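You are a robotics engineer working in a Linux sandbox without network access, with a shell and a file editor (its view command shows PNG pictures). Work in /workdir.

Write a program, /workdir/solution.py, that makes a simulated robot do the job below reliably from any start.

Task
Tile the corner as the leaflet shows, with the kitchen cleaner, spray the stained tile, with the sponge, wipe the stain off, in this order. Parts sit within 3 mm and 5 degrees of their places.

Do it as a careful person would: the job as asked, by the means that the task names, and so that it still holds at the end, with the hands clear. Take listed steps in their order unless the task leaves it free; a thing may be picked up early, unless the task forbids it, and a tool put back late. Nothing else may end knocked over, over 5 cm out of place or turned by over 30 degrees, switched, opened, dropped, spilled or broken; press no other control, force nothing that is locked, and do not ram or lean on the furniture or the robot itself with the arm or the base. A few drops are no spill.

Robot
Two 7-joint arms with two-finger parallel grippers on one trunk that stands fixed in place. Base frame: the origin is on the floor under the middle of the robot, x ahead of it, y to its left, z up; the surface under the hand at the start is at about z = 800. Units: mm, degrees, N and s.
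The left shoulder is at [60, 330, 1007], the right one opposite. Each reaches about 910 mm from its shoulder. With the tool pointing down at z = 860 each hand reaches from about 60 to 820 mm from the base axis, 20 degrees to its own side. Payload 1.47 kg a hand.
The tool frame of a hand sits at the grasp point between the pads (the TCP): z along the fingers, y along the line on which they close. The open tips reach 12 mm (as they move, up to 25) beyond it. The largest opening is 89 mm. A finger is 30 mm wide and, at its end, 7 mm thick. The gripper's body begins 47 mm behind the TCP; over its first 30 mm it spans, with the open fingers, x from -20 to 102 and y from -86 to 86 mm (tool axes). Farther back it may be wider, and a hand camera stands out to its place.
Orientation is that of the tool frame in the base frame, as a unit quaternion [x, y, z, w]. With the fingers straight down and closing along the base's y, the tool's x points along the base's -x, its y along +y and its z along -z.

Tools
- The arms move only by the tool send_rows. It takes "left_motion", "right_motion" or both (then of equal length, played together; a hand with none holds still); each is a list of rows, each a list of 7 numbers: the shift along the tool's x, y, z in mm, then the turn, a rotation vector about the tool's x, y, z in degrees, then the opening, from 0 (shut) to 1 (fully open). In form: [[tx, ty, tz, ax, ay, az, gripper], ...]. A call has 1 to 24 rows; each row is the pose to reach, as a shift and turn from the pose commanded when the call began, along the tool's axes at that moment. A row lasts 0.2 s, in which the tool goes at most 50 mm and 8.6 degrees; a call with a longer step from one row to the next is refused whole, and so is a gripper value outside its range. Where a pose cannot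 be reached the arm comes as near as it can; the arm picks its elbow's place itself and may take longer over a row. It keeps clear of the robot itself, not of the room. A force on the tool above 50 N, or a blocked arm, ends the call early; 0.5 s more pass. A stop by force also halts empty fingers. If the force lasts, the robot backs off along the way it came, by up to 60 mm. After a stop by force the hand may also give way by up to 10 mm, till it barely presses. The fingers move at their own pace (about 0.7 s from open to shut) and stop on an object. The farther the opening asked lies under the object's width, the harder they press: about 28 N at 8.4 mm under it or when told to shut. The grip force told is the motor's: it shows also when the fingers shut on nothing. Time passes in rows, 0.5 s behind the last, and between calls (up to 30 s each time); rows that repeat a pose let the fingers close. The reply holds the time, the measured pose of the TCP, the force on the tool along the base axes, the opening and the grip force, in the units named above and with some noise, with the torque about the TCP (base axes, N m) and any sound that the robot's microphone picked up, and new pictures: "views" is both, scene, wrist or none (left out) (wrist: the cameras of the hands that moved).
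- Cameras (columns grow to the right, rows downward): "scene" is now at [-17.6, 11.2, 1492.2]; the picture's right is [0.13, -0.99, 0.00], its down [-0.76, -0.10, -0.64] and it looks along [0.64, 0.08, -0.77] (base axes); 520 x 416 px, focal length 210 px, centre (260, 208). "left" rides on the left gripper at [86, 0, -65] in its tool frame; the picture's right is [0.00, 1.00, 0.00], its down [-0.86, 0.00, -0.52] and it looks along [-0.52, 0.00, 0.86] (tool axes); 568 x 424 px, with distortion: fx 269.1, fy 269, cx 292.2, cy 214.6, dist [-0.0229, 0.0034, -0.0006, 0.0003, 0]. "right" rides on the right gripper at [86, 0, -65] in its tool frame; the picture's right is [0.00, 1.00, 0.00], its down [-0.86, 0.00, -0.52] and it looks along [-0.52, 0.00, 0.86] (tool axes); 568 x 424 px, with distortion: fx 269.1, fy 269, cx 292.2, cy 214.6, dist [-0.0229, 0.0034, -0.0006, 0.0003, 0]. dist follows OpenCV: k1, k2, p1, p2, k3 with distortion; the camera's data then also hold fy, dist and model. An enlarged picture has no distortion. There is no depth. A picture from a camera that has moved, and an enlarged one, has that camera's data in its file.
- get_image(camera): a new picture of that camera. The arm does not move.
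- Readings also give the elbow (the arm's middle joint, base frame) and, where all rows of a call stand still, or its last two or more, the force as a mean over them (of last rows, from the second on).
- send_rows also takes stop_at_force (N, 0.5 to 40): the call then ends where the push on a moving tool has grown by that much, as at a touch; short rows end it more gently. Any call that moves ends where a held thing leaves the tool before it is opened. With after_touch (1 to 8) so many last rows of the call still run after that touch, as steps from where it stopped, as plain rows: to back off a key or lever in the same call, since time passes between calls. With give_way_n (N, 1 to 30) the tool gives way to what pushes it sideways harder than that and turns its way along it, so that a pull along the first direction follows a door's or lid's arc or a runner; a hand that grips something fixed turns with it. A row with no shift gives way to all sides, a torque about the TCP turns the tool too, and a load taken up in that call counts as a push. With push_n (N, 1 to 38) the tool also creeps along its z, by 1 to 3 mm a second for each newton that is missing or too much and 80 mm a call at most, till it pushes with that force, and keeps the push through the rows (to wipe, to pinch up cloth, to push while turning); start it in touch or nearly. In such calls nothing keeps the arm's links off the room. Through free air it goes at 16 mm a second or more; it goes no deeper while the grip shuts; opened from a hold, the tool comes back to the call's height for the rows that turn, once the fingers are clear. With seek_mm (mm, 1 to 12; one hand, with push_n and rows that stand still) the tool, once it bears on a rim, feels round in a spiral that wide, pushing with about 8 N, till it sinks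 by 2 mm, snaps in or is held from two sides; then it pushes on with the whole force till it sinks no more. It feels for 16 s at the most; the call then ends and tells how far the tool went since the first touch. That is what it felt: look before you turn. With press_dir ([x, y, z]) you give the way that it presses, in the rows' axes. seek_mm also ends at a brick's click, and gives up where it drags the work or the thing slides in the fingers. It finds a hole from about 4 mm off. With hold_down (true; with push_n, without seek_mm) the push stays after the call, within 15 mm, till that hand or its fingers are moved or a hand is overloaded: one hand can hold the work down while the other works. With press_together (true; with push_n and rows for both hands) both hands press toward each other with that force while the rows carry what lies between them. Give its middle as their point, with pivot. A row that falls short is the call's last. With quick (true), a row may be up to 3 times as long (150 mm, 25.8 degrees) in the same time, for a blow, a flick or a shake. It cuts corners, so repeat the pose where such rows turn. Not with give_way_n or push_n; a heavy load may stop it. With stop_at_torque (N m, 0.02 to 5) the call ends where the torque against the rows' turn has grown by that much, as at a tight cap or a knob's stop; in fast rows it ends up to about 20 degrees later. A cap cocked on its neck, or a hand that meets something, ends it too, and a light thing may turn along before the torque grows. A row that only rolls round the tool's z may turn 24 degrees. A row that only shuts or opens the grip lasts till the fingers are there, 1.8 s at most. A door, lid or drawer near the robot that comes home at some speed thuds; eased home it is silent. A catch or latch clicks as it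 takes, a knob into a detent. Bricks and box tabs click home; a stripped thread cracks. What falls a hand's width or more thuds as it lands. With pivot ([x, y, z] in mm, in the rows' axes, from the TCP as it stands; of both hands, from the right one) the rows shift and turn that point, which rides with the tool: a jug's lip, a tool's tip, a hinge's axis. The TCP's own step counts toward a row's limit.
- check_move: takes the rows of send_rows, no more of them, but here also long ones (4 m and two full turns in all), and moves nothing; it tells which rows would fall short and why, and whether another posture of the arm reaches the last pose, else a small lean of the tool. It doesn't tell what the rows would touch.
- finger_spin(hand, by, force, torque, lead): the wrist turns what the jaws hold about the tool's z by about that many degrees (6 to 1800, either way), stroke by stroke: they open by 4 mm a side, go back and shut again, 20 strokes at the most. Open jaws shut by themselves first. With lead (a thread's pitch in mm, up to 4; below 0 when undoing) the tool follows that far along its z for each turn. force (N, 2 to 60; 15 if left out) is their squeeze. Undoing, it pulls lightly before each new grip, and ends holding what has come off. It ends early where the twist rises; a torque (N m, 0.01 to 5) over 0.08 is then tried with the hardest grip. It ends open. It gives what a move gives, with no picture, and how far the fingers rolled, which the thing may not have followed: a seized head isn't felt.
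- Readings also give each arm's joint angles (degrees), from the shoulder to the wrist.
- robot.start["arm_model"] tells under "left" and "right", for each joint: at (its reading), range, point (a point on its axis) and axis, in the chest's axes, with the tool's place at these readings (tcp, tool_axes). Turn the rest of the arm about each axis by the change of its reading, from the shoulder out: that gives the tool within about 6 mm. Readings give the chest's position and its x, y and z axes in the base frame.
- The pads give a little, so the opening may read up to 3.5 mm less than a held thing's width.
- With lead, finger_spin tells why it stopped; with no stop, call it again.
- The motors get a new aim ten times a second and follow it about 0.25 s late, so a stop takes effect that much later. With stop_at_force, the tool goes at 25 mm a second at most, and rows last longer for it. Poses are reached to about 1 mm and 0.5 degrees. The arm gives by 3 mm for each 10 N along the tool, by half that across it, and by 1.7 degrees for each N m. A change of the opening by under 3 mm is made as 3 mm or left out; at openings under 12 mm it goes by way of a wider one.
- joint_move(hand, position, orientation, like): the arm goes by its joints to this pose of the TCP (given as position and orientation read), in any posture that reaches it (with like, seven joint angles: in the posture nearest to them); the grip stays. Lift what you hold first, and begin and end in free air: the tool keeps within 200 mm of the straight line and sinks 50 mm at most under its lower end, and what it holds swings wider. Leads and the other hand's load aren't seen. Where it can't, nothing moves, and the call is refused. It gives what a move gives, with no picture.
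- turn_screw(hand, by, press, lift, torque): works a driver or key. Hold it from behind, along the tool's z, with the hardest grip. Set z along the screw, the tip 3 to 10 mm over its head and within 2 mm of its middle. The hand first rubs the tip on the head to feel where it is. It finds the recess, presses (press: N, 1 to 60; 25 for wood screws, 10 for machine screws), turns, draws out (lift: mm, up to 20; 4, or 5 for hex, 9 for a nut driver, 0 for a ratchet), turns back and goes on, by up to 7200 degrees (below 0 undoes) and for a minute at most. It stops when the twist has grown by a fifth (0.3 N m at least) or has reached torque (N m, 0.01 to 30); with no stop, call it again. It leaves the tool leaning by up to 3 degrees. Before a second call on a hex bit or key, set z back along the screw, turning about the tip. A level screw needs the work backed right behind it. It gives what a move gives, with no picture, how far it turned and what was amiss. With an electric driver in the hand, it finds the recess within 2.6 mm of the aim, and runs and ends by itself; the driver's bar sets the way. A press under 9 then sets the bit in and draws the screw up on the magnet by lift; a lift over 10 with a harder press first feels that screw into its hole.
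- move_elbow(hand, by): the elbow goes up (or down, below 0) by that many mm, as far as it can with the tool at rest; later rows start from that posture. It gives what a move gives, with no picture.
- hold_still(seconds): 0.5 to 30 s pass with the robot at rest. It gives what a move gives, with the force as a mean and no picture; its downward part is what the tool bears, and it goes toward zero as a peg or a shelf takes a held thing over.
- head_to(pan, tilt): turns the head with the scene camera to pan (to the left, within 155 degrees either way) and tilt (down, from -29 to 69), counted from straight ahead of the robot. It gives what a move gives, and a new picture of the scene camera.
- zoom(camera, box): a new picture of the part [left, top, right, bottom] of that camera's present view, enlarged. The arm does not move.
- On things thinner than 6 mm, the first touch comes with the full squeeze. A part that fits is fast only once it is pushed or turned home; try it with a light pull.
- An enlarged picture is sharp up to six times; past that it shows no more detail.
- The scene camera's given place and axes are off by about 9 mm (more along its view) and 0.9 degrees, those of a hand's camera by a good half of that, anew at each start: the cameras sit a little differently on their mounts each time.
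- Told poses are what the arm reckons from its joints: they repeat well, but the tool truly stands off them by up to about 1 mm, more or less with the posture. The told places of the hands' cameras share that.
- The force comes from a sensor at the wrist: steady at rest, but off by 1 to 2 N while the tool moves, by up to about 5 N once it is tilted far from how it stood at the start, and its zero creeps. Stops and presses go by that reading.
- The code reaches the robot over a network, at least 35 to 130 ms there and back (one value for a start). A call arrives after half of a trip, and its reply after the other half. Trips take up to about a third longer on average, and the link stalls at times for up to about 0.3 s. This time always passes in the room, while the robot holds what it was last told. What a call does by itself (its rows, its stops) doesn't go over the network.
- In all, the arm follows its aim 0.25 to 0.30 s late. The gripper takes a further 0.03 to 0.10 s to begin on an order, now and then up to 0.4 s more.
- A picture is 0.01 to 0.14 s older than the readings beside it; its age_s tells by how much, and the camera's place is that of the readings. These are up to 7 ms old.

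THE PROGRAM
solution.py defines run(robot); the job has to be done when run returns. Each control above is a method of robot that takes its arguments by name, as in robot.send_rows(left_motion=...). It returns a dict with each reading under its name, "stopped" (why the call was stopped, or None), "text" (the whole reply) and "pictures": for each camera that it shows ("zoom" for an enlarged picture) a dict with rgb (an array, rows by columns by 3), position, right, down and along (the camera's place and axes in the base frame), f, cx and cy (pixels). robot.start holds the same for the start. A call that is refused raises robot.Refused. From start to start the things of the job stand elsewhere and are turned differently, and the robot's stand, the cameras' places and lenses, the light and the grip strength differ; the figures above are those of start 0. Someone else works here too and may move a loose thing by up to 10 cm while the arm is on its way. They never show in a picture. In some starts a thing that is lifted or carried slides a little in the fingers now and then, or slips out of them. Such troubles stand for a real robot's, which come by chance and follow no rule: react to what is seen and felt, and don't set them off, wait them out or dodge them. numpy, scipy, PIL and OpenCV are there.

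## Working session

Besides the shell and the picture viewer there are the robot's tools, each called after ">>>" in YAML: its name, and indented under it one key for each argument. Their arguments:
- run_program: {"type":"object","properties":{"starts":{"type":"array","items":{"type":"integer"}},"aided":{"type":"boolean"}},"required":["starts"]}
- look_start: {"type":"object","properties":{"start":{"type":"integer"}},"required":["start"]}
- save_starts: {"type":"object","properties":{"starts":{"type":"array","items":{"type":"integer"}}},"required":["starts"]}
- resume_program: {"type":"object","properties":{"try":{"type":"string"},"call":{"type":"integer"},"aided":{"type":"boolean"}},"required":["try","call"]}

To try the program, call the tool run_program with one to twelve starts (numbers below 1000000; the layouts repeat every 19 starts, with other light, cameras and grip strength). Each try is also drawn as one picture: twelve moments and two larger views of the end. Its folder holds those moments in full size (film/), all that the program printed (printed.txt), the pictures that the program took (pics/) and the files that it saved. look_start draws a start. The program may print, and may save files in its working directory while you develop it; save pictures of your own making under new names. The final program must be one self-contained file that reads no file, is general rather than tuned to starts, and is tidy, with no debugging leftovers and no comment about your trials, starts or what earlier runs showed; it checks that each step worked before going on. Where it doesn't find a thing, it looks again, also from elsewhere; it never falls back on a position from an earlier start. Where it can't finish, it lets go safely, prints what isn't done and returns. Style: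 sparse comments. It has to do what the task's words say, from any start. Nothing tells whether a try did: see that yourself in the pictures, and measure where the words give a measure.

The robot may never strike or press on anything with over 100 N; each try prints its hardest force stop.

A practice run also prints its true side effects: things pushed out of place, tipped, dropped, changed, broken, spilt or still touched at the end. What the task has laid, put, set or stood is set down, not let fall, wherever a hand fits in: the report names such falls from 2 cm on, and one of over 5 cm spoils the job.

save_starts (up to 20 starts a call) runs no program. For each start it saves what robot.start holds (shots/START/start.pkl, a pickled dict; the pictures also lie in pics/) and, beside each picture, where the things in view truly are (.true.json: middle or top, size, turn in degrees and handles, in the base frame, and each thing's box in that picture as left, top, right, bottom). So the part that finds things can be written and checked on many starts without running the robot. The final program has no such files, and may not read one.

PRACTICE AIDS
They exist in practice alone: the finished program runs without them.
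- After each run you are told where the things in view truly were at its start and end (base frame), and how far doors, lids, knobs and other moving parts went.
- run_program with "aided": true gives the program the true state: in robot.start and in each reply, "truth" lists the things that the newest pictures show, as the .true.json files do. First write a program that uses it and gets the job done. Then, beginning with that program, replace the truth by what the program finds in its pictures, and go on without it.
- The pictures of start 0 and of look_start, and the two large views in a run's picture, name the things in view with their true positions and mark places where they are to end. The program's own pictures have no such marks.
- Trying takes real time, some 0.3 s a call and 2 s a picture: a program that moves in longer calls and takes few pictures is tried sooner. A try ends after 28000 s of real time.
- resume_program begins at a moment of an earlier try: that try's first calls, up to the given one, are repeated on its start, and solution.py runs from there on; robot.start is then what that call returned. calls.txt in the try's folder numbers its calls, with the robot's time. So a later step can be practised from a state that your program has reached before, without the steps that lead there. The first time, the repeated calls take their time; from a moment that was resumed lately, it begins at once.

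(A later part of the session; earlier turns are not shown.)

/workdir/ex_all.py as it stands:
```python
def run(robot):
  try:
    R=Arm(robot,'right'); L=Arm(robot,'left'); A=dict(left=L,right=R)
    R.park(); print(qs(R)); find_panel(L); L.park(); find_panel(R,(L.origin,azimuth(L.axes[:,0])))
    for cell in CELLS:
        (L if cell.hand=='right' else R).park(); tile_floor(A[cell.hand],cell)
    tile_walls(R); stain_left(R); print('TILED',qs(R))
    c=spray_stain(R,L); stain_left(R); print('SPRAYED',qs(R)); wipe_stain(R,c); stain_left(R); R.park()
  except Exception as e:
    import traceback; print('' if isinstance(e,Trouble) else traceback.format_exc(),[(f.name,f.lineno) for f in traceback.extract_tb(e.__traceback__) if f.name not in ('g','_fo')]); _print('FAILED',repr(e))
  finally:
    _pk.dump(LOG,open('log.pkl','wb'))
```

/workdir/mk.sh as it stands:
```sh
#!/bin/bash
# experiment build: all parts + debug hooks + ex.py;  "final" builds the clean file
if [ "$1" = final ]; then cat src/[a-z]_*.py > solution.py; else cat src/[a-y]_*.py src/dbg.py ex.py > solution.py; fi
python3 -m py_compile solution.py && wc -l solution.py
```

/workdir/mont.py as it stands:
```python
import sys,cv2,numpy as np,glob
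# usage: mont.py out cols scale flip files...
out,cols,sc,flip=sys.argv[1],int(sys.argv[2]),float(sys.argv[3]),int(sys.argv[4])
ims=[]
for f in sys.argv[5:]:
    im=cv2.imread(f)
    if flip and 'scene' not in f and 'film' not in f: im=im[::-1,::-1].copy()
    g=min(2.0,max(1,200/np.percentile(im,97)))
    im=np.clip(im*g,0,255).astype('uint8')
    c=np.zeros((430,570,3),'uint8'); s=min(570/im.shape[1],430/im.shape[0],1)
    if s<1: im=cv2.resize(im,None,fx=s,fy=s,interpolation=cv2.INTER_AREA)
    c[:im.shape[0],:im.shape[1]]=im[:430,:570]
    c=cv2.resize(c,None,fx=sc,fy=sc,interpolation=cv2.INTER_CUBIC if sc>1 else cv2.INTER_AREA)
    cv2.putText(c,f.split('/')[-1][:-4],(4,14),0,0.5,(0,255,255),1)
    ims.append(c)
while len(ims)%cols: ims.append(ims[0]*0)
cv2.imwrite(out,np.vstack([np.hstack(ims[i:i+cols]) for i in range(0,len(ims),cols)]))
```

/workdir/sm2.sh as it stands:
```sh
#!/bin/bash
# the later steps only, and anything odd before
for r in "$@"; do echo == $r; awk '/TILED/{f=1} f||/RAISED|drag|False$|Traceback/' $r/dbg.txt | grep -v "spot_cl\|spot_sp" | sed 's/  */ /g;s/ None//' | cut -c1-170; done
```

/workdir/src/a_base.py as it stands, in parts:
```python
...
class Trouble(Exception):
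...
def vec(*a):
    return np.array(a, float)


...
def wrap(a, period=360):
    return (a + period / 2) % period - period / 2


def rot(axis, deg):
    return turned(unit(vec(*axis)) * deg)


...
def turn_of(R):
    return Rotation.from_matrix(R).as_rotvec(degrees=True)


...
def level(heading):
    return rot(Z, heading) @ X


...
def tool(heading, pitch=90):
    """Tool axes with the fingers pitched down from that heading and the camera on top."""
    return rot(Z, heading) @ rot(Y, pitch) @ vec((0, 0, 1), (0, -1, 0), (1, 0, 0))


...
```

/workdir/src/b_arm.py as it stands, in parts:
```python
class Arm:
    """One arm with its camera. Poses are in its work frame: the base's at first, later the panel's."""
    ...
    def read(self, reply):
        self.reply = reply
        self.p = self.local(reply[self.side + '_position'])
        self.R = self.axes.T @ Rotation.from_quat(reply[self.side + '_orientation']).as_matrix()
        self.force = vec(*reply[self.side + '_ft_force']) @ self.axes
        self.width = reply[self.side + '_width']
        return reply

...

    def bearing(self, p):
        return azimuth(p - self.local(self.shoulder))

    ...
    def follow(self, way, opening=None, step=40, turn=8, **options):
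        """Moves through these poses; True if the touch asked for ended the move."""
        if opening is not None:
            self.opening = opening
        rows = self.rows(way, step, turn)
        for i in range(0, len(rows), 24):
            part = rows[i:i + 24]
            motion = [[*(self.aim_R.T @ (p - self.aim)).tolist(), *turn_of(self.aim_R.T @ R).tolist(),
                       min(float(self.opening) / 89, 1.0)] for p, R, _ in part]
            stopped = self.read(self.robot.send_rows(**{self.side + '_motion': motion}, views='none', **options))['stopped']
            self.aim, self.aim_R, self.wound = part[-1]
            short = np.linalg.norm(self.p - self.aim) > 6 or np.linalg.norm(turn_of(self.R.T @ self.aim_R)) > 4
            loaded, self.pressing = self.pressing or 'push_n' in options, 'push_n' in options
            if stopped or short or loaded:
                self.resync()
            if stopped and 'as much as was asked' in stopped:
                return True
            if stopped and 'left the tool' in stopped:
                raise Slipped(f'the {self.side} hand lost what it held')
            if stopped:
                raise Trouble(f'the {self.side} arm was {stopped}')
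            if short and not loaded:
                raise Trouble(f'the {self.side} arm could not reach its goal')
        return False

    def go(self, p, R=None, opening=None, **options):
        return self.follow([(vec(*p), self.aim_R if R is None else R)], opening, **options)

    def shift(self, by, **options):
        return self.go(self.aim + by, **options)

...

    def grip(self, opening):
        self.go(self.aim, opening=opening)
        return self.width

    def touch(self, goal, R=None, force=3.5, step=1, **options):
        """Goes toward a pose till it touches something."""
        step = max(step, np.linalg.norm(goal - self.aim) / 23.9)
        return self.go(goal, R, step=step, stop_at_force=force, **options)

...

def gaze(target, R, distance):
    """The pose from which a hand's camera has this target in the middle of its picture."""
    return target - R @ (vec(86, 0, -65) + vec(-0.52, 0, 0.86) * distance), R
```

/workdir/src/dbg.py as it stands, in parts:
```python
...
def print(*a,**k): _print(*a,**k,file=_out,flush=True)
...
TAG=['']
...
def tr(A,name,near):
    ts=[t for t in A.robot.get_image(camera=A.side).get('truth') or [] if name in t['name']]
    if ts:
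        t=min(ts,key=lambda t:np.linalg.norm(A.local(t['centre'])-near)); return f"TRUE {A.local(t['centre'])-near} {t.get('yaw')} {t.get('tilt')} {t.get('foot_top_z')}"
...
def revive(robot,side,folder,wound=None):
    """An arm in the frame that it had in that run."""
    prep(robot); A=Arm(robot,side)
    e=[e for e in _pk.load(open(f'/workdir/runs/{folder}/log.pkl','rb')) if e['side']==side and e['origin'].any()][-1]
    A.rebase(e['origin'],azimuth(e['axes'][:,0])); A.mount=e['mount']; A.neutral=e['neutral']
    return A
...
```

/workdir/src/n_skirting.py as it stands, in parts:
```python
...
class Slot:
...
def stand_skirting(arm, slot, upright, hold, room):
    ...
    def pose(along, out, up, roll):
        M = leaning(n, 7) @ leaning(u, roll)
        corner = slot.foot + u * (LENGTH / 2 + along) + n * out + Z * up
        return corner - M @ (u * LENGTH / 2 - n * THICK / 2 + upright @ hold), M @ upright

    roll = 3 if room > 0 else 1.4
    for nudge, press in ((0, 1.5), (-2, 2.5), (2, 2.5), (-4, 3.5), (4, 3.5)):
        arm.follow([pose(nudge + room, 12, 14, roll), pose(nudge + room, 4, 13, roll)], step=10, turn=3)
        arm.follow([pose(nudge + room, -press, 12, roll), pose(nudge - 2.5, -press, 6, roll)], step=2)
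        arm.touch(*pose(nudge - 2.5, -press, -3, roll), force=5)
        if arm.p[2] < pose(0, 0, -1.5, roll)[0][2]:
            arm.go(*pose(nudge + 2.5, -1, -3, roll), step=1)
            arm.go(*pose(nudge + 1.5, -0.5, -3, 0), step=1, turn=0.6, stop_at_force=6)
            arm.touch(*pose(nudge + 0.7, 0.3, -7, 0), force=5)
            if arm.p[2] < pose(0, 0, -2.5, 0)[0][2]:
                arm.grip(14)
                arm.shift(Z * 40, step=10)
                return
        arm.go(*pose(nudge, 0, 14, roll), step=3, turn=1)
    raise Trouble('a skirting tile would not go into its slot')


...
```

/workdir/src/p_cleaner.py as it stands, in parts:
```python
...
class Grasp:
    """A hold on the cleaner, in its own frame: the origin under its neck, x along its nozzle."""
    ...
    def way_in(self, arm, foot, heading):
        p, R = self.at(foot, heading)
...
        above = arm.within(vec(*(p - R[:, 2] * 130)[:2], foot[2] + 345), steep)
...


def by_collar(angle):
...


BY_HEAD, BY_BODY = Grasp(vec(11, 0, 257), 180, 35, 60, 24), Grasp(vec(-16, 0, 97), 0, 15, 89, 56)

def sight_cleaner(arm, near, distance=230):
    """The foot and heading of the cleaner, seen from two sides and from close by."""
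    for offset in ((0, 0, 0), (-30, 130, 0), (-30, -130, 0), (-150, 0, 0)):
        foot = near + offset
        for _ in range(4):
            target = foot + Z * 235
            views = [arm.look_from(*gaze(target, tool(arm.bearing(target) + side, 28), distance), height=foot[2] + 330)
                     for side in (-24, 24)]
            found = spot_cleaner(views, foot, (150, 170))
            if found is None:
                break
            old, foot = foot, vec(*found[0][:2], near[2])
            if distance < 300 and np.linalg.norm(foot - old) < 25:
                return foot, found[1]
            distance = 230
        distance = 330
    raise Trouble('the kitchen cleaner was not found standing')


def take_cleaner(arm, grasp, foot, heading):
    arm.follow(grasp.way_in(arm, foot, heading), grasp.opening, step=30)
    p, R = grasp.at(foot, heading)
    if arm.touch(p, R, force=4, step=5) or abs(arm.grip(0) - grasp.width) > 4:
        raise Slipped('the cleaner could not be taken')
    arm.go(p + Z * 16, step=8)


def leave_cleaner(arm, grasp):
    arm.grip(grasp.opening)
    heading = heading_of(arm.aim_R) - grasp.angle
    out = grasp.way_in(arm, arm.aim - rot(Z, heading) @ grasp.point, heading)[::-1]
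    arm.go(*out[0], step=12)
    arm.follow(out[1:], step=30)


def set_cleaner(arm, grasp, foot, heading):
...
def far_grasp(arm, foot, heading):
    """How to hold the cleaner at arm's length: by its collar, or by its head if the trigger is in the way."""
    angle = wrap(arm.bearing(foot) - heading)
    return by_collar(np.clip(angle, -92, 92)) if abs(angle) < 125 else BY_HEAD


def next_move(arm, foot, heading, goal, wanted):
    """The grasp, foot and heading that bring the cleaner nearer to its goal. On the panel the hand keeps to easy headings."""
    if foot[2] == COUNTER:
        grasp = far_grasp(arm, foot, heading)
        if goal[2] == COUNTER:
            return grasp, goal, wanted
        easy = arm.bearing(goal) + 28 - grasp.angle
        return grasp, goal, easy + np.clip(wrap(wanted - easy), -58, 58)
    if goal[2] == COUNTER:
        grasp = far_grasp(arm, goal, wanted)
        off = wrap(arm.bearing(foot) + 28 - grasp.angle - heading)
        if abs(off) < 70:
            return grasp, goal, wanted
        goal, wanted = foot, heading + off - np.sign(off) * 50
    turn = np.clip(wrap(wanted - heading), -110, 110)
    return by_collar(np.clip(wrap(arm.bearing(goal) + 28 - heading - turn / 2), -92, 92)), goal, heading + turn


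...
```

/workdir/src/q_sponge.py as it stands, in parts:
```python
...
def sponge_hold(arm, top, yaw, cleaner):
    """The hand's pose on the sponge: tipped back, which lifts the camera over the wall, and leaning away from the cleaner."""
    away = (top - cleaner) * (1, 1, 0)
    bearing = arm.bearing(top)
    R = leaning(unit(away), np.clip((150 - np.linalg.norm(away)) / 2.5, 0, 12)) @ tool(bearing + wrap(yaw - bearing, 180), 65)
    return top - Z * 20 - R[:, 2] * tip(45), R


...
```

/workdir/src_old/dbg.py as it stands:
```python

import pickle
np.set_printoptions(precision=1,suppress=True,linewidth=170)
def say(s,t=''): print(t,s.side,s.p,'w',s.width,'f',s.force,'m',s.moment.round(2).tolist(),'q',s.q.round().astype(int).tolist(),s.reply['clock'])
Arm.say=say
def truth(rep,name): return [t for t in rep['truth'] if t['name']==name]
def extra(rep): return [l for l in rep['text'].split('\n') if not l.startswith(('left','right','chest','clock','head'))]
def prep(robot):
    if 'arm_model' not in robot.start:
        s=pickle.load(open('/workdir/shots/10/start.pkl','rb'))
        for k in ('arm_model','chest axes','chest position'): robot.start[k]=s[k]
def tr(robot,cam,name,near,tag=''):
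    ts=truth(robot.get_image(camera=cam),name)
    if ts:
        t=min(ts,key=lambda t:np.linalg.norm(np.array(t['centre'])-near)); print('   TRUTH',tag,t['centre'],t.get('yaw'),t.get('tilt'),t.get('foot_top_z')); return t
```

View /workdir/v/a.png

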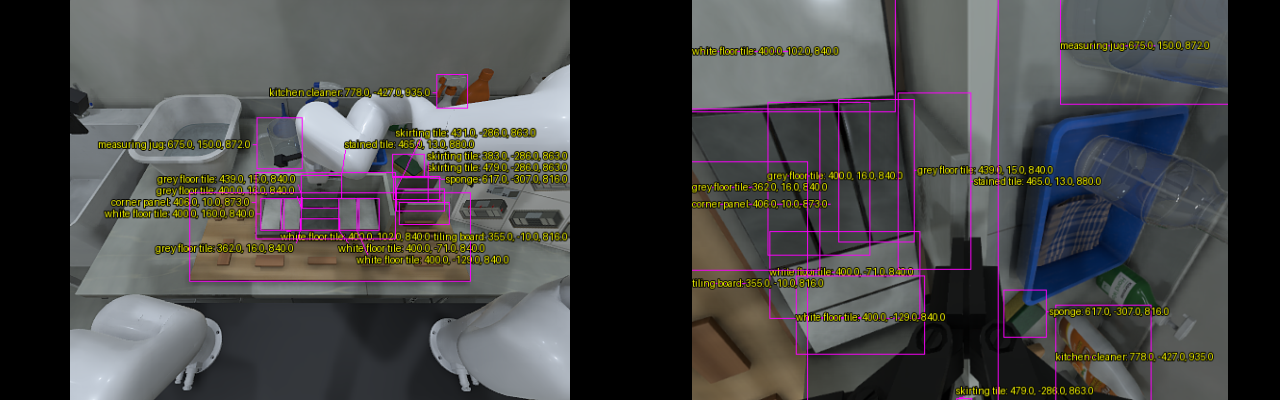

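```bash
cd /workdir; cat > ex.py <<'E'
def run(robot):
    A=revive(robot,'right','043_start88')
    A.go(vec(40,0,170),tool(90)); A.go(vec(-70,0,170),tool(180),89); A.go(vec(-40,0,105))
    print(tr(A,'stained',vec(64.7,0,38))); robot.zoom(camera='right',box=[170,200,400,400])
    A.go(vec(-40,0,170)); A.go(*gaze(vec(62,57,5),tool(0,45),200)); robot.zoom(camera='right',box=[242,164,342,264])
    A.go(*gaze(vec(62,-57,5),tool(30,45),200)); robot.zoom(camera='right',box=[242,164,342,264])
    A.go(*gaze(vec(64,116,0),tool(0,59),200)); robot.zoom(camera='right',box=[192,140,392,290])
E
./mk.sh
```

```text
1249 solution.py
```

>>> resume_program:
  try: "043_start88"
  call: 328
  aided: true

```text
start 88: the program ran to its end; ended at 589 s after 13 calls; force stops 0; side effects: none; picture: runs/044_start88/film.png
truly, at the start (base frame, mm): white floor tile middle [285.0, 285.0, 824.0], turned 0.0 degrees; white floor tile middle [258.0, 155.0, 824.0], turned -90.0 degrees; white floor tile middle [258.0, -139.0, 824.0], turned -90.0 degrees; white floor tile middle [258.0, -286.0, 824.0], turned -90.0 degrees; grey floor tile middle [432.0, 265.0, 824.0], turned 0.0 degrees; grey floor tile middle [432.0, 335.0, 824.0], turned 0.0 degrees; grey floor tile middle [258.0, 8.0, 824.0], turned -90.0 degrees; skirting tile middle [479.0, -286.0, 863.0], turned -90.0 degrees; stained tile middle [335.0, -286.0, 863.0], turned -90.0 degrees; skirting tile middle [383.0, -286.0, 863.0], turned -90.0 degrees; skirting tile middle [431.0, -286.0, 863.0], turned -90.0 degrees; kitchen cleaner middle [778.0, -427.0, 935.0], turned -76.0 degrees; sponge middle [617.0, -307.0, 816.0]; corner panel middle [406.0, 10.0, 873.0], turned -90.0 degrees; tiling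 board middle [355.0, -10.0, 816.0], turned -90.0 degrees; spray head middle [721.0, -28.0, 945.0], turned -97.0 degrees
truly, at the end (base frame, mm): white floor tile middle [400.0, 102.0, 840.0], turned 180.0 degrees; white floor tile middle [400.0, 160.0, 840.0], turned 180.0 degrees; white floor tile middle [400.0, -71.0, 840.0], turned 0.0 degrees; white floor tile middle [400.0, -129.0, 840.0], turned 0.0 degrees; grey floor tile middle [400.0, 16.0, 840.0], turned -90.0 degrees; grey floor tile middle [439.0, 15.0, 840.0], turned -90.0 degrees; grey floor tile middle [361.0, 16.0, 840.0], turned -90.0 degrees; skirting tile middle [479.0, -286.0, 863.0], turned -90.0 degrees; stained tile middle [464.0, 13.0, 880.0], turned -90.0 degrees; skirting tile middle [383.0, -286.0, 863.0], turned -90.0 degrees; skirting tile middle [431.0, -286.0, 863.0], turned -90.0 degrees; kitchen cleaner middle [778.0, -427.0, 935.0], turned -76.0 degrees; sponge middle [617.0, -307.0, 816.0]; corner panel middle [406.0, 10.0, 873.0], turned -90.0 degrees; tiling board middle [355.0, -10.0, 816.0], turned -90.0 degrees; measuring jug middle [675.0, 150.0, 872.0], turned 110.0 degrees
truly, parts that move: blue trigger turns from 0 (shut) to 30 (open) degrees: -0 at the start, -0 to -0 on the way, -0 at the end; left double base unit door turns from 0 (shut) to 108 (open) degrees: 0 at the start, 0 to 0 on the way, 0 at the end; top drawer slides from 0 (shut) to 475 (open) mm: 0 at the start, 0 to 0 on the way, 0 at the end; second drawer slides from 0 (shut) to 475 (open) mm: 0 at the start, 0 to 0 on the way, 0 at the end
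```

```bash
cd /workdir; cat runs/044_start88/dbg.txt; python3 mont.py v/a.png 2 1 0 $(ls runs/044_start88/pics/*zoom.png)
```

```text
TRUE [-1.2 -2.2  6.9] -90.0 7 [821.0, 939.0]
```

View /workdir/v/a.png

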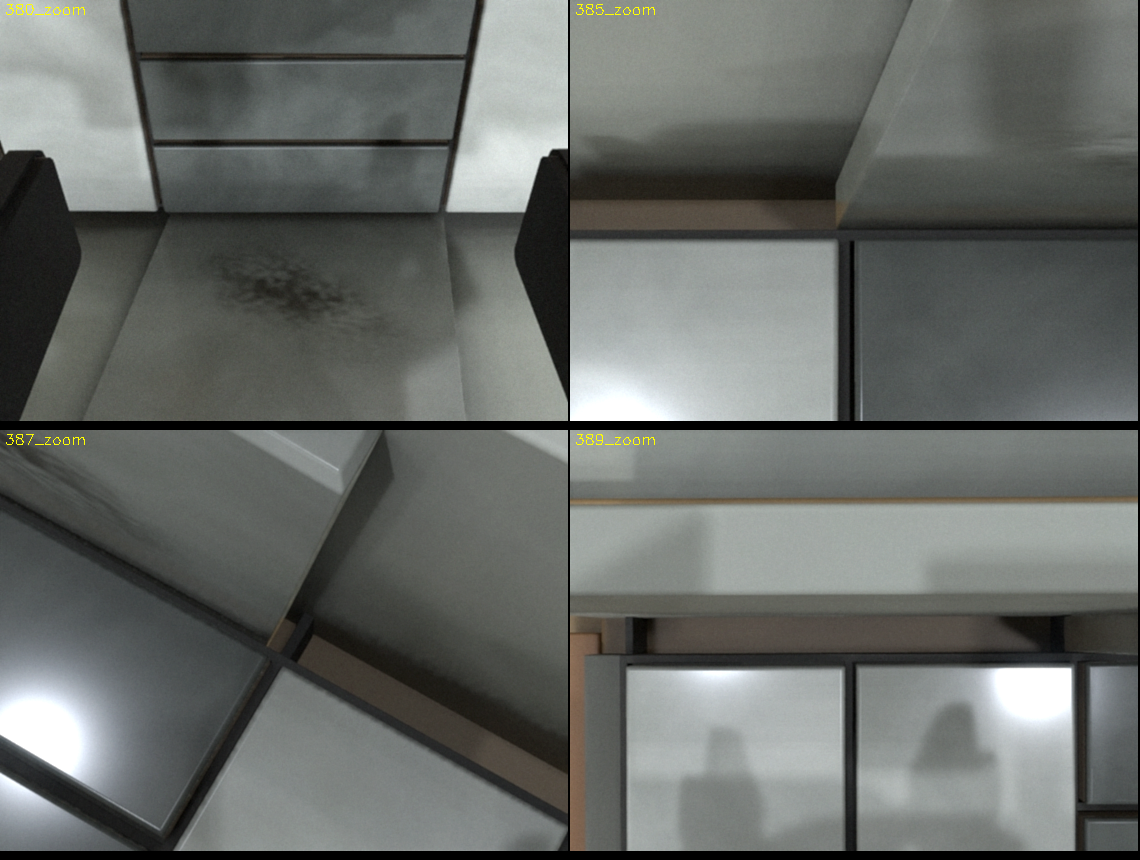

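```bash
cd /workdir; python3 - <<'E'
def sub(f,a,b):
    s=open(f).read(); assert s.count(a)==1,(f,a,s.count(a)); open(f,'w').write(s.replace(a,b))
N='src/n_skirting.py'
s=open(N).read()
i=s.index('        arm.touch(*pose(nudge - 2.5'); j=s.index("    raise Trouble('a skirting tile would not go")
s=s[:i]+'''        arm.touch(*pose(nudge - 2.5, -press, -3, roll), force=5)
        if arm.p[2] < pose(0, 0, -1.5, roll)[0][2]:
            arm.touch(*pose(nudge - 2.5, -0.5, -8, roll), force=4, step=0.5)
            arm.go(*pose(nudge + 2, -0.5, -7.5, roll), step=1)
            arm.touch(*pose(nudge + 1.2, 0.3, -10, 0.5), force=5, step=0.5, turn=0.5)
            if arm.p[2] < pose(0, 0, -4, 0)[0][2]:
                arm.grip(14)
                arm.shift(Z * 40, step=10)
                return
        arm.go(*pose(nudge, 0, 14, roll), step=3, turn=1)
'''+s[j:]
open(N,'w').write(s)
B='src/b_arm.py'
sub(B,"""            short = np.linalg.norm(self.p - self.aim) > 6 or np.linalg.norm(turn_of(self.R.T @ self.aim_R)) > 4
            loaded, self.pressing = self.pressing or 'push_n' in options, 'push_n' in options
""","""            loaded, self.pressing = self.pressing or 'push_n' in options, 'push_n' in options
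            if self.short() and not (stopped or loaded):
                self.read(self.robot.hold_still(seconds=1))
            short = self.short()
""")
sub(B,"    def bearing(self, p):",'''    def short(self):
        return np.linalg.norm(self.p - self.aim) > 6 or np.linalg.norm(turn_of(self.R.T @ self.aim_R)) > 4

    def bearing(self, p):''')
sub(B,"    def grip(self, opening):",'''    def raise_elbow(self):
        self.read(self.robot.move_elbow(hand=self.side, by=200))

    def grip(self, opening):''')
sub(B,'''def gaze(target, R, distance):
    """The pose from which a hand's camera has this target in the middle of its picture."""
    return target - R @ (vec(86, 0, -65) + vec(-0.52, 0, 0.86) * distance), R''','''def gaze(target, R, distance, up=0):
    """The pose from which a hand's camera has this target in the middle of its picture, or so many degrees above it."""
    return target - R @ (vec(86, 0, -65) + rot(Y, up) @ vec(-0.52, 0, 0.86) * distance), R''')
P='src/p_cleaner.py'
sub(P,"tool(arm.bearing(target) + side, 28), distance), height","tool(arm.bearing(target) + side, 50), distance, 21), height")
sub(P,"""    return Grasp(Z * 207 - level(angle) * 10, angle, 25, 43, 32)""","""    return Grasp(Z * 210 - level(angle) * 12, angle, 42 if abs(angle) > 75 else 28, 43, 32)""")
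sub(P,"""    angle = wrap(arm.bearing(foot) - heading)
    return by_collar(np.clip(angle, -92, 92)) if abs(angle) < 125 else BY_HEAD""","""    angle = wrap(arm.bearing(foot) - heading)
    return by_collar(np.clip(angle - 15, -95, 95)) if abs(angle) < 125 else by_head(180, 40)""")
sub(P,"BY_HEAD, BY_BODY = Grasp(vec(11, 0, 257), 180, 35, 60, 24), Grasp(vec(-16, 0, 97), 0, 15, 89, 56)","""def by_head(angle, pitch):
    return Grasp(Z * 256 - level(angle) * 8, angle, pitch, 60, 24)


BY_BODY = Grasp(vec(-16, 0, 97), 0, 15, 89, 56)""")
sub(P,"""    turn = np.clip(wrap(wanted - heading), -110, 110)
    return by_collar(np.clip(wrap(arm.bearing(goal) + 28 - heading - turn / 2), -92, 92)), goal, heading + turn
""","""    angle = min((0, 180), key=lambda a: max(abs(wrap(h + a - arm.bearing(goal))) for h in (heading, wanted)))
    return by_head(angle, 60), goal, wanted
""")
sub(P,"steep = tool(heading + self.angle, 55)","steep = tool(heading + self.angle, 60)")
sub(P,"""        return [(above, steep), (p - R[:, 2] * 110 + Z * 50, R), (p - R[:, 2] * 80, R)]""",
"""        return [(above, steep), *[(p - R[:, 2] * 110 + Z * 50, R)] * (self.pitch < 35), (p - R[:, 2] * 75, R)]""")
sub(P,"    arm.follow(grasp.way_in(arm, foot, heading), grasp.opening, step=30)\n","""    above, *way = grasp.way_in(arm, foot, heading)
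    arm.go(*above, grasp.opening)
    arm.raise_elbow()
    arm.follow(way, step=30)
""")
sub(P,"    arm.follow(out[1:], step=30)\n","    arm.follow(out[1:], step=30)\n    arm.raise_elbow()\n")
sub('src/q_sponge.py',"bearing = arm.bearing(top)\n","bearing = arm.bearing(top) - 45\n")
E
cat >> src/dbg.py <<'E'
_read=Arm.read; QLOG=[]
def _rd(self,reply):
    r=_read(self,reply); QLOG.append((reply['clock'],self.side,reply[self.side+'_joint angles'],TAG[-1] if TAG else '')); return r
Arm.read=_rd
_re=Arm.raise_elbow
def _re2(self):
    a=self.reply[self.side+'_elbow'][2]; _re(self); b=self.reply[self.side+'_elbow'][2]
    if b-a>15: print(f'     elbow +{b-a:.0f} off {self.p-self.aim}')
Arm.raise_elbow=_re2
E
sed -i "s/    _pk.dump(LOG,open('log.pkl','wb'))/    _pk.dump(LOG,open('log.pkl','wb')); _pk.dump(QLOG,open('q.pkl','wb'))/" ex_all.py; cp ex_all.py ex.py; ./mk.sh
```

```text
1279 solution.py
```

>>> run_program:
  starts: [95,96,103,107]
  aided: true

```text
start 95: the program ran to its end; ended at 574 s after 312 calls; force stops 0; side effects: none; picture: runs/045_start95/film.png
truly, at the start (base frame, mm): white floor tile middle [285.0, 435.0, 824.0], turned 0.0 degrees; white floor tile middle [258.0, 305.0, 824.0], turned -90.0 degrees; white floor tile middle [258.0, 11.0, 824.0], turned -90.0 degrees; white floor tile middle [258.0, -136.0, 824.0], turned -90.0 degrees; grey floor tile middle [432.0, 415.0, 824.0], turned 0.0 degrees; grey floor tile middle [432.0, 485.0, 824.0], turned 0.0 degrees; grey floor tile middle [258.0, 158.0, 824.0], turned -90.0 degrees; skirting tile middle [479.0, -136.0, 863.0], turned -90.0 degrees; stained tile middle [335.0, -136.0, 863.0], turned -90.0 degrees; skirting tile middle [383.0, -136.0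, 863.0], turned -90.0 degrees; skirting tile middle [431.0, -136.0, 863.0], turned -90.0 degrees; kitchen cleaner middle [779.0, -246.0, 935.0], turned -78.0 degrees; sponge middle [586.0, -158.0, 816.0]; corner panel middle [406.0, 160.0, 873.0], turned -90.0 degrees; tiling board middle [355.0, 140.0, 816.0], turned -90.0 degrees; spray head middle [721.0, 122.0, 945.0], turned -97.0 degrees
truly, at the end (base frame, mm): white floor tile middle [401.0, 253.0, 840.0], turned 180.0 degrees; white floor tile middle [400.0, 311.0, 840.0], turned 180.0 degrees; white floor tile middle [400.0, 79.0, 840.0], turned 0.0 degrees; white floor tile middle [400.0, 21.0, 840.0], turned 0.0 degrees; grey floor tile middle [400.0, 166.0, 840.0], turned -90.0 degrees; grey floor tile middle [439.0, 166.0, 840.0], turned -90.0 degrees; grey floor tile middle [362.0, 166.0, 840.0], turned -90.0 degrees; skirting tile middle [479.0, -136.0, 863.0], turned -90.0 degrees; stained tile middle [335.0, -134.0, 863.0], turned -90.0 degrees; skirting tile middle [383.0, -136.0, 863.0], turned -90.0 degrees; skirting tile middle [431.0, -136.0, 863.0], turned -90.0 degrees; kitchen cleaner middle [779.0, -246.0, 935.0], turned -78.0 degrees; sponge middle [586.0, -158.0, 816.0]; tiling board middle [355.0, 140.0, 816.0], turned -90.0 degrees; corner panel middle [406.0, 160.0, 873.0], turned -90.0 degrees; tiling leaflet middle [419.0, -475.0, 933.0], turned -110.0 degrees
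truly, parts that move: left double base unit door turns from 0 (shut) to 108 (open) degrees: 0 at the start, 0 to 0 on the way, 0 at the end
FAILED Slipped('the right hand lost what it held')

start 96: the program ran to its end; ended at 947 s after 489 calls; force stops 0; side effects: none; picture: runs/045_start96/film.png
truly, at the start (base frame, mm): white floor tile middle [285.0, 285.0, 824.0], turned 0.0 degrees; white floor tile middle [258.0, 155.0, 824.0], turned -90.0 degrees; white floor tile middle [258.0, -139.0, 824.0], turned -90.0 degrees; white floor tile middle [258.0, -286.0, 824.0], turned -90.0 degrees; grey floor tile middle [432.0, 265.0, 824.0], turned 0.0 degrees; grey floor tile middle [432.0, 335.0, 824.0], turned 0.0 degrees; grey floor tile middle [258.0, 8.0, 824.0], turned -90.0 degrees; skirting tile middle [479.0, -286.0, 863.0], turned -90.0 degrees; stained tile middle [335.0, -286.0, 863.0], turned -90.0 degrees; skirting tile middle [383.0, -286.0, 863.0], turned -90.0 degrees; skirting tile middle [431.0, -286.0, 863.0], turned -90.0 degrees; kitchen cleaner middle [810.0, -401.0, 935.0], turned -3.0 degrees; sponge middle [621.0, -326.0, 816.0]; corner panel middle [406.0, 10.0, 873.0], turned -90.0 degrees; tiling board middle [355.0, -10.0, 816.0], turned -90.0 degrees; tiling leaflet middle [420.0, -625.0, 933.0], turned -110.0 degrees
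truly, at the end (base frame, mm): white floor tile middle [401.0, 104.0, 840.0], turned -180.0 degrees; white floor tile middle [401.0, 161.0, 840.0], turned 180.0 degrees; white floor tile middle [400.0, -71.0, 840.0], turned 0.0 degrees; white floor tile middle [401.0, -129.0, 840.0], turned 0.0 degrees; grey floor tile middle [401.0, 17.0, 840.0], turned -90.0 degrees; grey floor tile middle [440.0, 16.0, 840.0], turned -90.0 degrees; grey floor tile middle [362.0, 16.0, 840.0], turned -90.0 degrees; skirting tile middle [479.0, -286.0, 863.0], turned -90.0 degrees; stained tile middle [465.0, 17.0, 873.0], turned -90.0 degrees; skirting tile middle [465.0, 132.0, 873.0], turned -90.0 degrees; skirting tile middle [465.0, -102.0, 881.0], turned -90.0 degrees; kitchen cleaner middle [810.0, -401.0, 935.0], turned -3.0 degrees; sponge middle [621.0, -326.0, 816.0]; corner panel middle [406.0, 11.0, 873.0], turned -90.0 degrees; tiling board middle [355.0, -10.0, 816.0], turned -90.0 degrees; spray head middle [721.0, -28.0, 945.0], turned -97.0 degrees
truly, parts that move: blue trigger turns from 0 (shut) to 30 (open) degrees: -0 at the start, -0 to -0 on the way, -0 at the end; left double base unit door turns from 0 (shut) to 108 (open) degrees: 0 at the start, 0 to 0 on the way, 0 at the end; top drawer slides from 0 (shut) to 475 (open) mm: 0 at the start, 0 to 0 on the way, 0 at the end
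FAILED Trouble('a skirting tile does not sit in its slot')

start 103: the program ran to its end; ended at 701 s after 376 calls; force stops 0; side effects: tile skirt is still touched; tile panel is still touched; picture: runs/045_start103/film.png
truly, at the start (base frame, mm): white floor tile middle [335.0, 285.0, 824.0], turned 0.0 degrees; white floor tile middle [308.0, 155.0, 824.0], turned -90.0 degrees; white floor tile middle [308.0, -139.0, 824.0], turned -90.0 degrees; white floor tile middle [308.0, -286.0, 824.0], turned -90.0 degrees; grey floor tile middle [482.0, 265.0, 824.0], turned 0.0 degrees; grey floor tile middle [482.0, 335.0, 824.0], turned 0.0 degrees; grey floor tile middle [308.0, 8.0, 824.0], turned -90.0 degrees; skirting tile middle [529.0, -286.0, 863.0], turned -90.0 degrees; stained tile middle [385.0, -286.0, 863.0], turned -90.0 degrees; skirting tile middle [433.0, -286.0, 863.0], turned -90.0 degrees; skirting tile middle [481.0, -286.0, 863.0], turned -90.0 degrees; kitchen cleaner middle [838.0, -420.0, 935.0], turned -74.0 degrees; sponge middle [725.0, -333.0, 816.0]; corner panel middle [456.0, 10.0, 873.0], turned -90.0 degrees; tiling board middle [405.0, -10.0, 816.0], turned -90.0 degrees
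truly, at the end (base frame, mm): white floor tile middle [450.0, 104.0, 840.0], turned 180.0 degrees; white floor tile middle [450.0, 161.0, 840.0], turned -180.0 degrees; white floor tile middle [450.0, -71.0, 840.0], turned 0.0 degrees; white floor tile middle [451.0, -128.0, 840.0], turned 0.0 degrees; grey floor tile middle [451.0, 16.0, 840.0], turned -90.0 degrees; grey floor tile middle [489.0, 17.0, 840.0], turned -90.0 degrees; grey floor tile middle [412.0, 16.0, 840.0], turned -90.0 degrees; skirting tile middle [529.0, -286.0, 863.0], turned -90.0 degrees; stained tile middle [514.0, 17.0, 873.0], turned -90.0 degrees; skirting tile middle [515.0, 132.0, 873.0], turned -90.0 degrees; skirting tile middle [509.0, -99.0, 887.0], turned -90.0 degrees; kitchen cleaner middle [838.0, -420.0, 935.0], turned -74.0 degrees; sponge middle [725.0, -333.0, 816.0]; corner panel middle [456.0, 11.0, 873.0], turned -90.0 degrees; tiling board middle [405.0, -10.0, 816.0], turned -90.0 degrees; blue-topped spray bottle middle [771.0, -31.0, 911.0], turned -97.0 degrees
truly, parts that move: blue nozzle turns from 0 (shut) to 90 (open) degrees: 0 at the start, 0 to 0 on the way, 0 at the end; left double base unit door turns from 0 (shut) to 108 (open) degrees: 0 at the start, 0 to 0 on the way, 0 at the end; top drawer slides from 0 (shut) to 475 (open) mm: 0 at the start, 0 to 0 on the way, 0 at the end; second drawer slides from 0 (shut) to 475 (open) mm: 0 at the start, 0 to 0 on the way, 0 at the end; blue trigger turns from 0 (shut) to 30 (open) degrees: -0 at the start, -0 to -0 on the way, -0 at the end
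FAILED Trouble('the right arm could not reach its goal')

start 107: the program ran to its end; ended at 588 s after 328 calls; force stops 0; side effects: tile skirt is still touched; picture: runs/045_start107/film.png
truly, at the start (base frame, mm): white floor tile middle [285.0, 285.0, 824.0], turned 0.0 degrees; white floor tile middle [258.0, 155.0, 824.0], turned -90.0 degrees; white floor tile middle [258.0, -139.0, 824.0], turned -90.0 degrees; white floor tile middle [258.0, -286.0, 824.0], turned -90.0 degrees; grey floor tile middle [432.0, 265.0, 824.0], turned 0.0 degrees; grey floor tile middle [432.0, 335.0, 824.0], turned 0.0 degrees; grey floor tile middle [258.0, 8.0, 824.0], turned -90.0 degrees; skirting tile middle [479.0, -286.0, 863.0], turned -90.0 degrees; stained tile middle [335.0, -286.0, 863.0], turned -90.0 degrees; skirting tile middle [383.0, -286.0, 863.0], turned -90.0 degrees; skirting tile middle [431.0, -286.0, 863.0], turned -90.0 degrees; kitchen cleaner middle [778.0, -427.0, 935.0], turned -76.0 degrees; sponge middle [617.0, -307.0, 816.0]; corner panel middle [406.0, 10.0, 873.0], turned -90.0 degrees; tiling board middle [355.0, -10.0, 816.0], turned -90.0 degrees; blue nozzle middle [728.0, 23.0, 1068.0], turned to 0.0 degrees (shut 0.0, open 90.0)
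truly, at the end (base frame, mm): white floor tile middle [400.0, 103.0, 840.0], turned 180.0 degrees; white floor tile middle [400.0, 161.0, 840.0], turned 180.0 degrees; white floor tile middle [400.0, -71.0, 840.0], turned 0.0 degrees; white floor tile middle [400.0, -128.0, 840.0], turned 0.0 degrees; grey floor tile middle [400.0, 17.0, 840.0], turned -90.0 degrees; grey floor tile middle [439.0, 17.0, 840.0], turned -90.0 degrees; grey floor tile middle [362.0, 16.0, 840.0], turned -90.0 degrees; skirting tile middle [479.0, -286.0, 863.0], turned -90.0 degrees; stained tile middle [457.0, 23.0, 907.0], turned -90.0 degrees; skirting tile middle [383.0, -286.0, 863.0], turned -90.0 degrees; skirting tile middle [431.0, -286.0, 863.0], turned -90.0 degrees; kitchen cleaner middle [778.0, -427.0, 935.0], turned -76.0 degrees; sponge middle [617.0, -307.0, 816.0]; corner panel middle [406.0, 11.0, 873.0], turned -90.0 degrees; tiling board middle [355.0, -10.0, 816.0], turned -90.0 degrees; measuring jug middle [675.0, 150.0, 872.0], turned 110.0 degrees
truly, parts that move: blue nozzle turns from 0 (shut) to 90 (open) degrees: 0 at the start, 0 to 0 on the way, 0 at the end; blue trigger turns from 0 (shut) to 30 (open) degrees: -0 at the start, -0 to -0 on the way, -0 at the end
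FAILED Trouble('a skirting tile would not go into its slot')
```

```bash
cd /workdir; ./sm2.sh runs/045_*;  for r in runs/045_start*; do grep -h " touch " $r/dbg.txt | sed 's/.*touch//;s/  */ /g;s/ F\[.*//;s/alse//;s/rue//;s/\[.* \([-0-9.]\+\) *\]/\1/' | tr '\n' ' '; echo; done
```

```text
== runs/045_start103
 stand_skirting RAISED Trouble('the right arm could not reach its goal') [ 52.3 -114.2 116. ] q [18, 2, 12, 118, -6, 53, -58] 701.5
== runs/045_start107
 stand_skirting RAISED Trouble('a skirting tile would not go into its slot') [ 50.1 10.3 136.3] q [34, 9, 12, 106, -10, 63, -40] 588.0
== runs/045_start95
 stand_skirting RAISED Slipped('the right hand lost what it held') [ -66.1 -302. 124.2] q [11, -28, 22, 143, 11, 64, -65] 573.7
 sight_skirting RAISED Slipped('the right hand lost what it held') [ -66.3 -302.1 139.7] q [11, -29, 21, 141, 11, 66, -65] 574.4
== runs/045_start96
 seat_skirting False
 F 0.2  F 0.1  T 4.2  F -0.8  F -0.  T 3.5  F -0.  T 3.  T 5.7  F -1.8  T 3.1 
 F -0.  T 1.6  T 5.9  F -1.2  T 2.1  T 5.9  F -1.6  T 3.1  T 6.1  F 0.1  T 1.5  T 5.9  F -0.9  T 3.9  T 6.3 

 F -0.1  F -0.2  F -0.5  F -0.  F 0.1  T 4.4  F -0.5  T 2.5  T 5.6  F -2.  T 2.9  T 5.8  F -1.3  T 3.1  T 5.6  F -1.8  T 2.9  T 5.5 
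```

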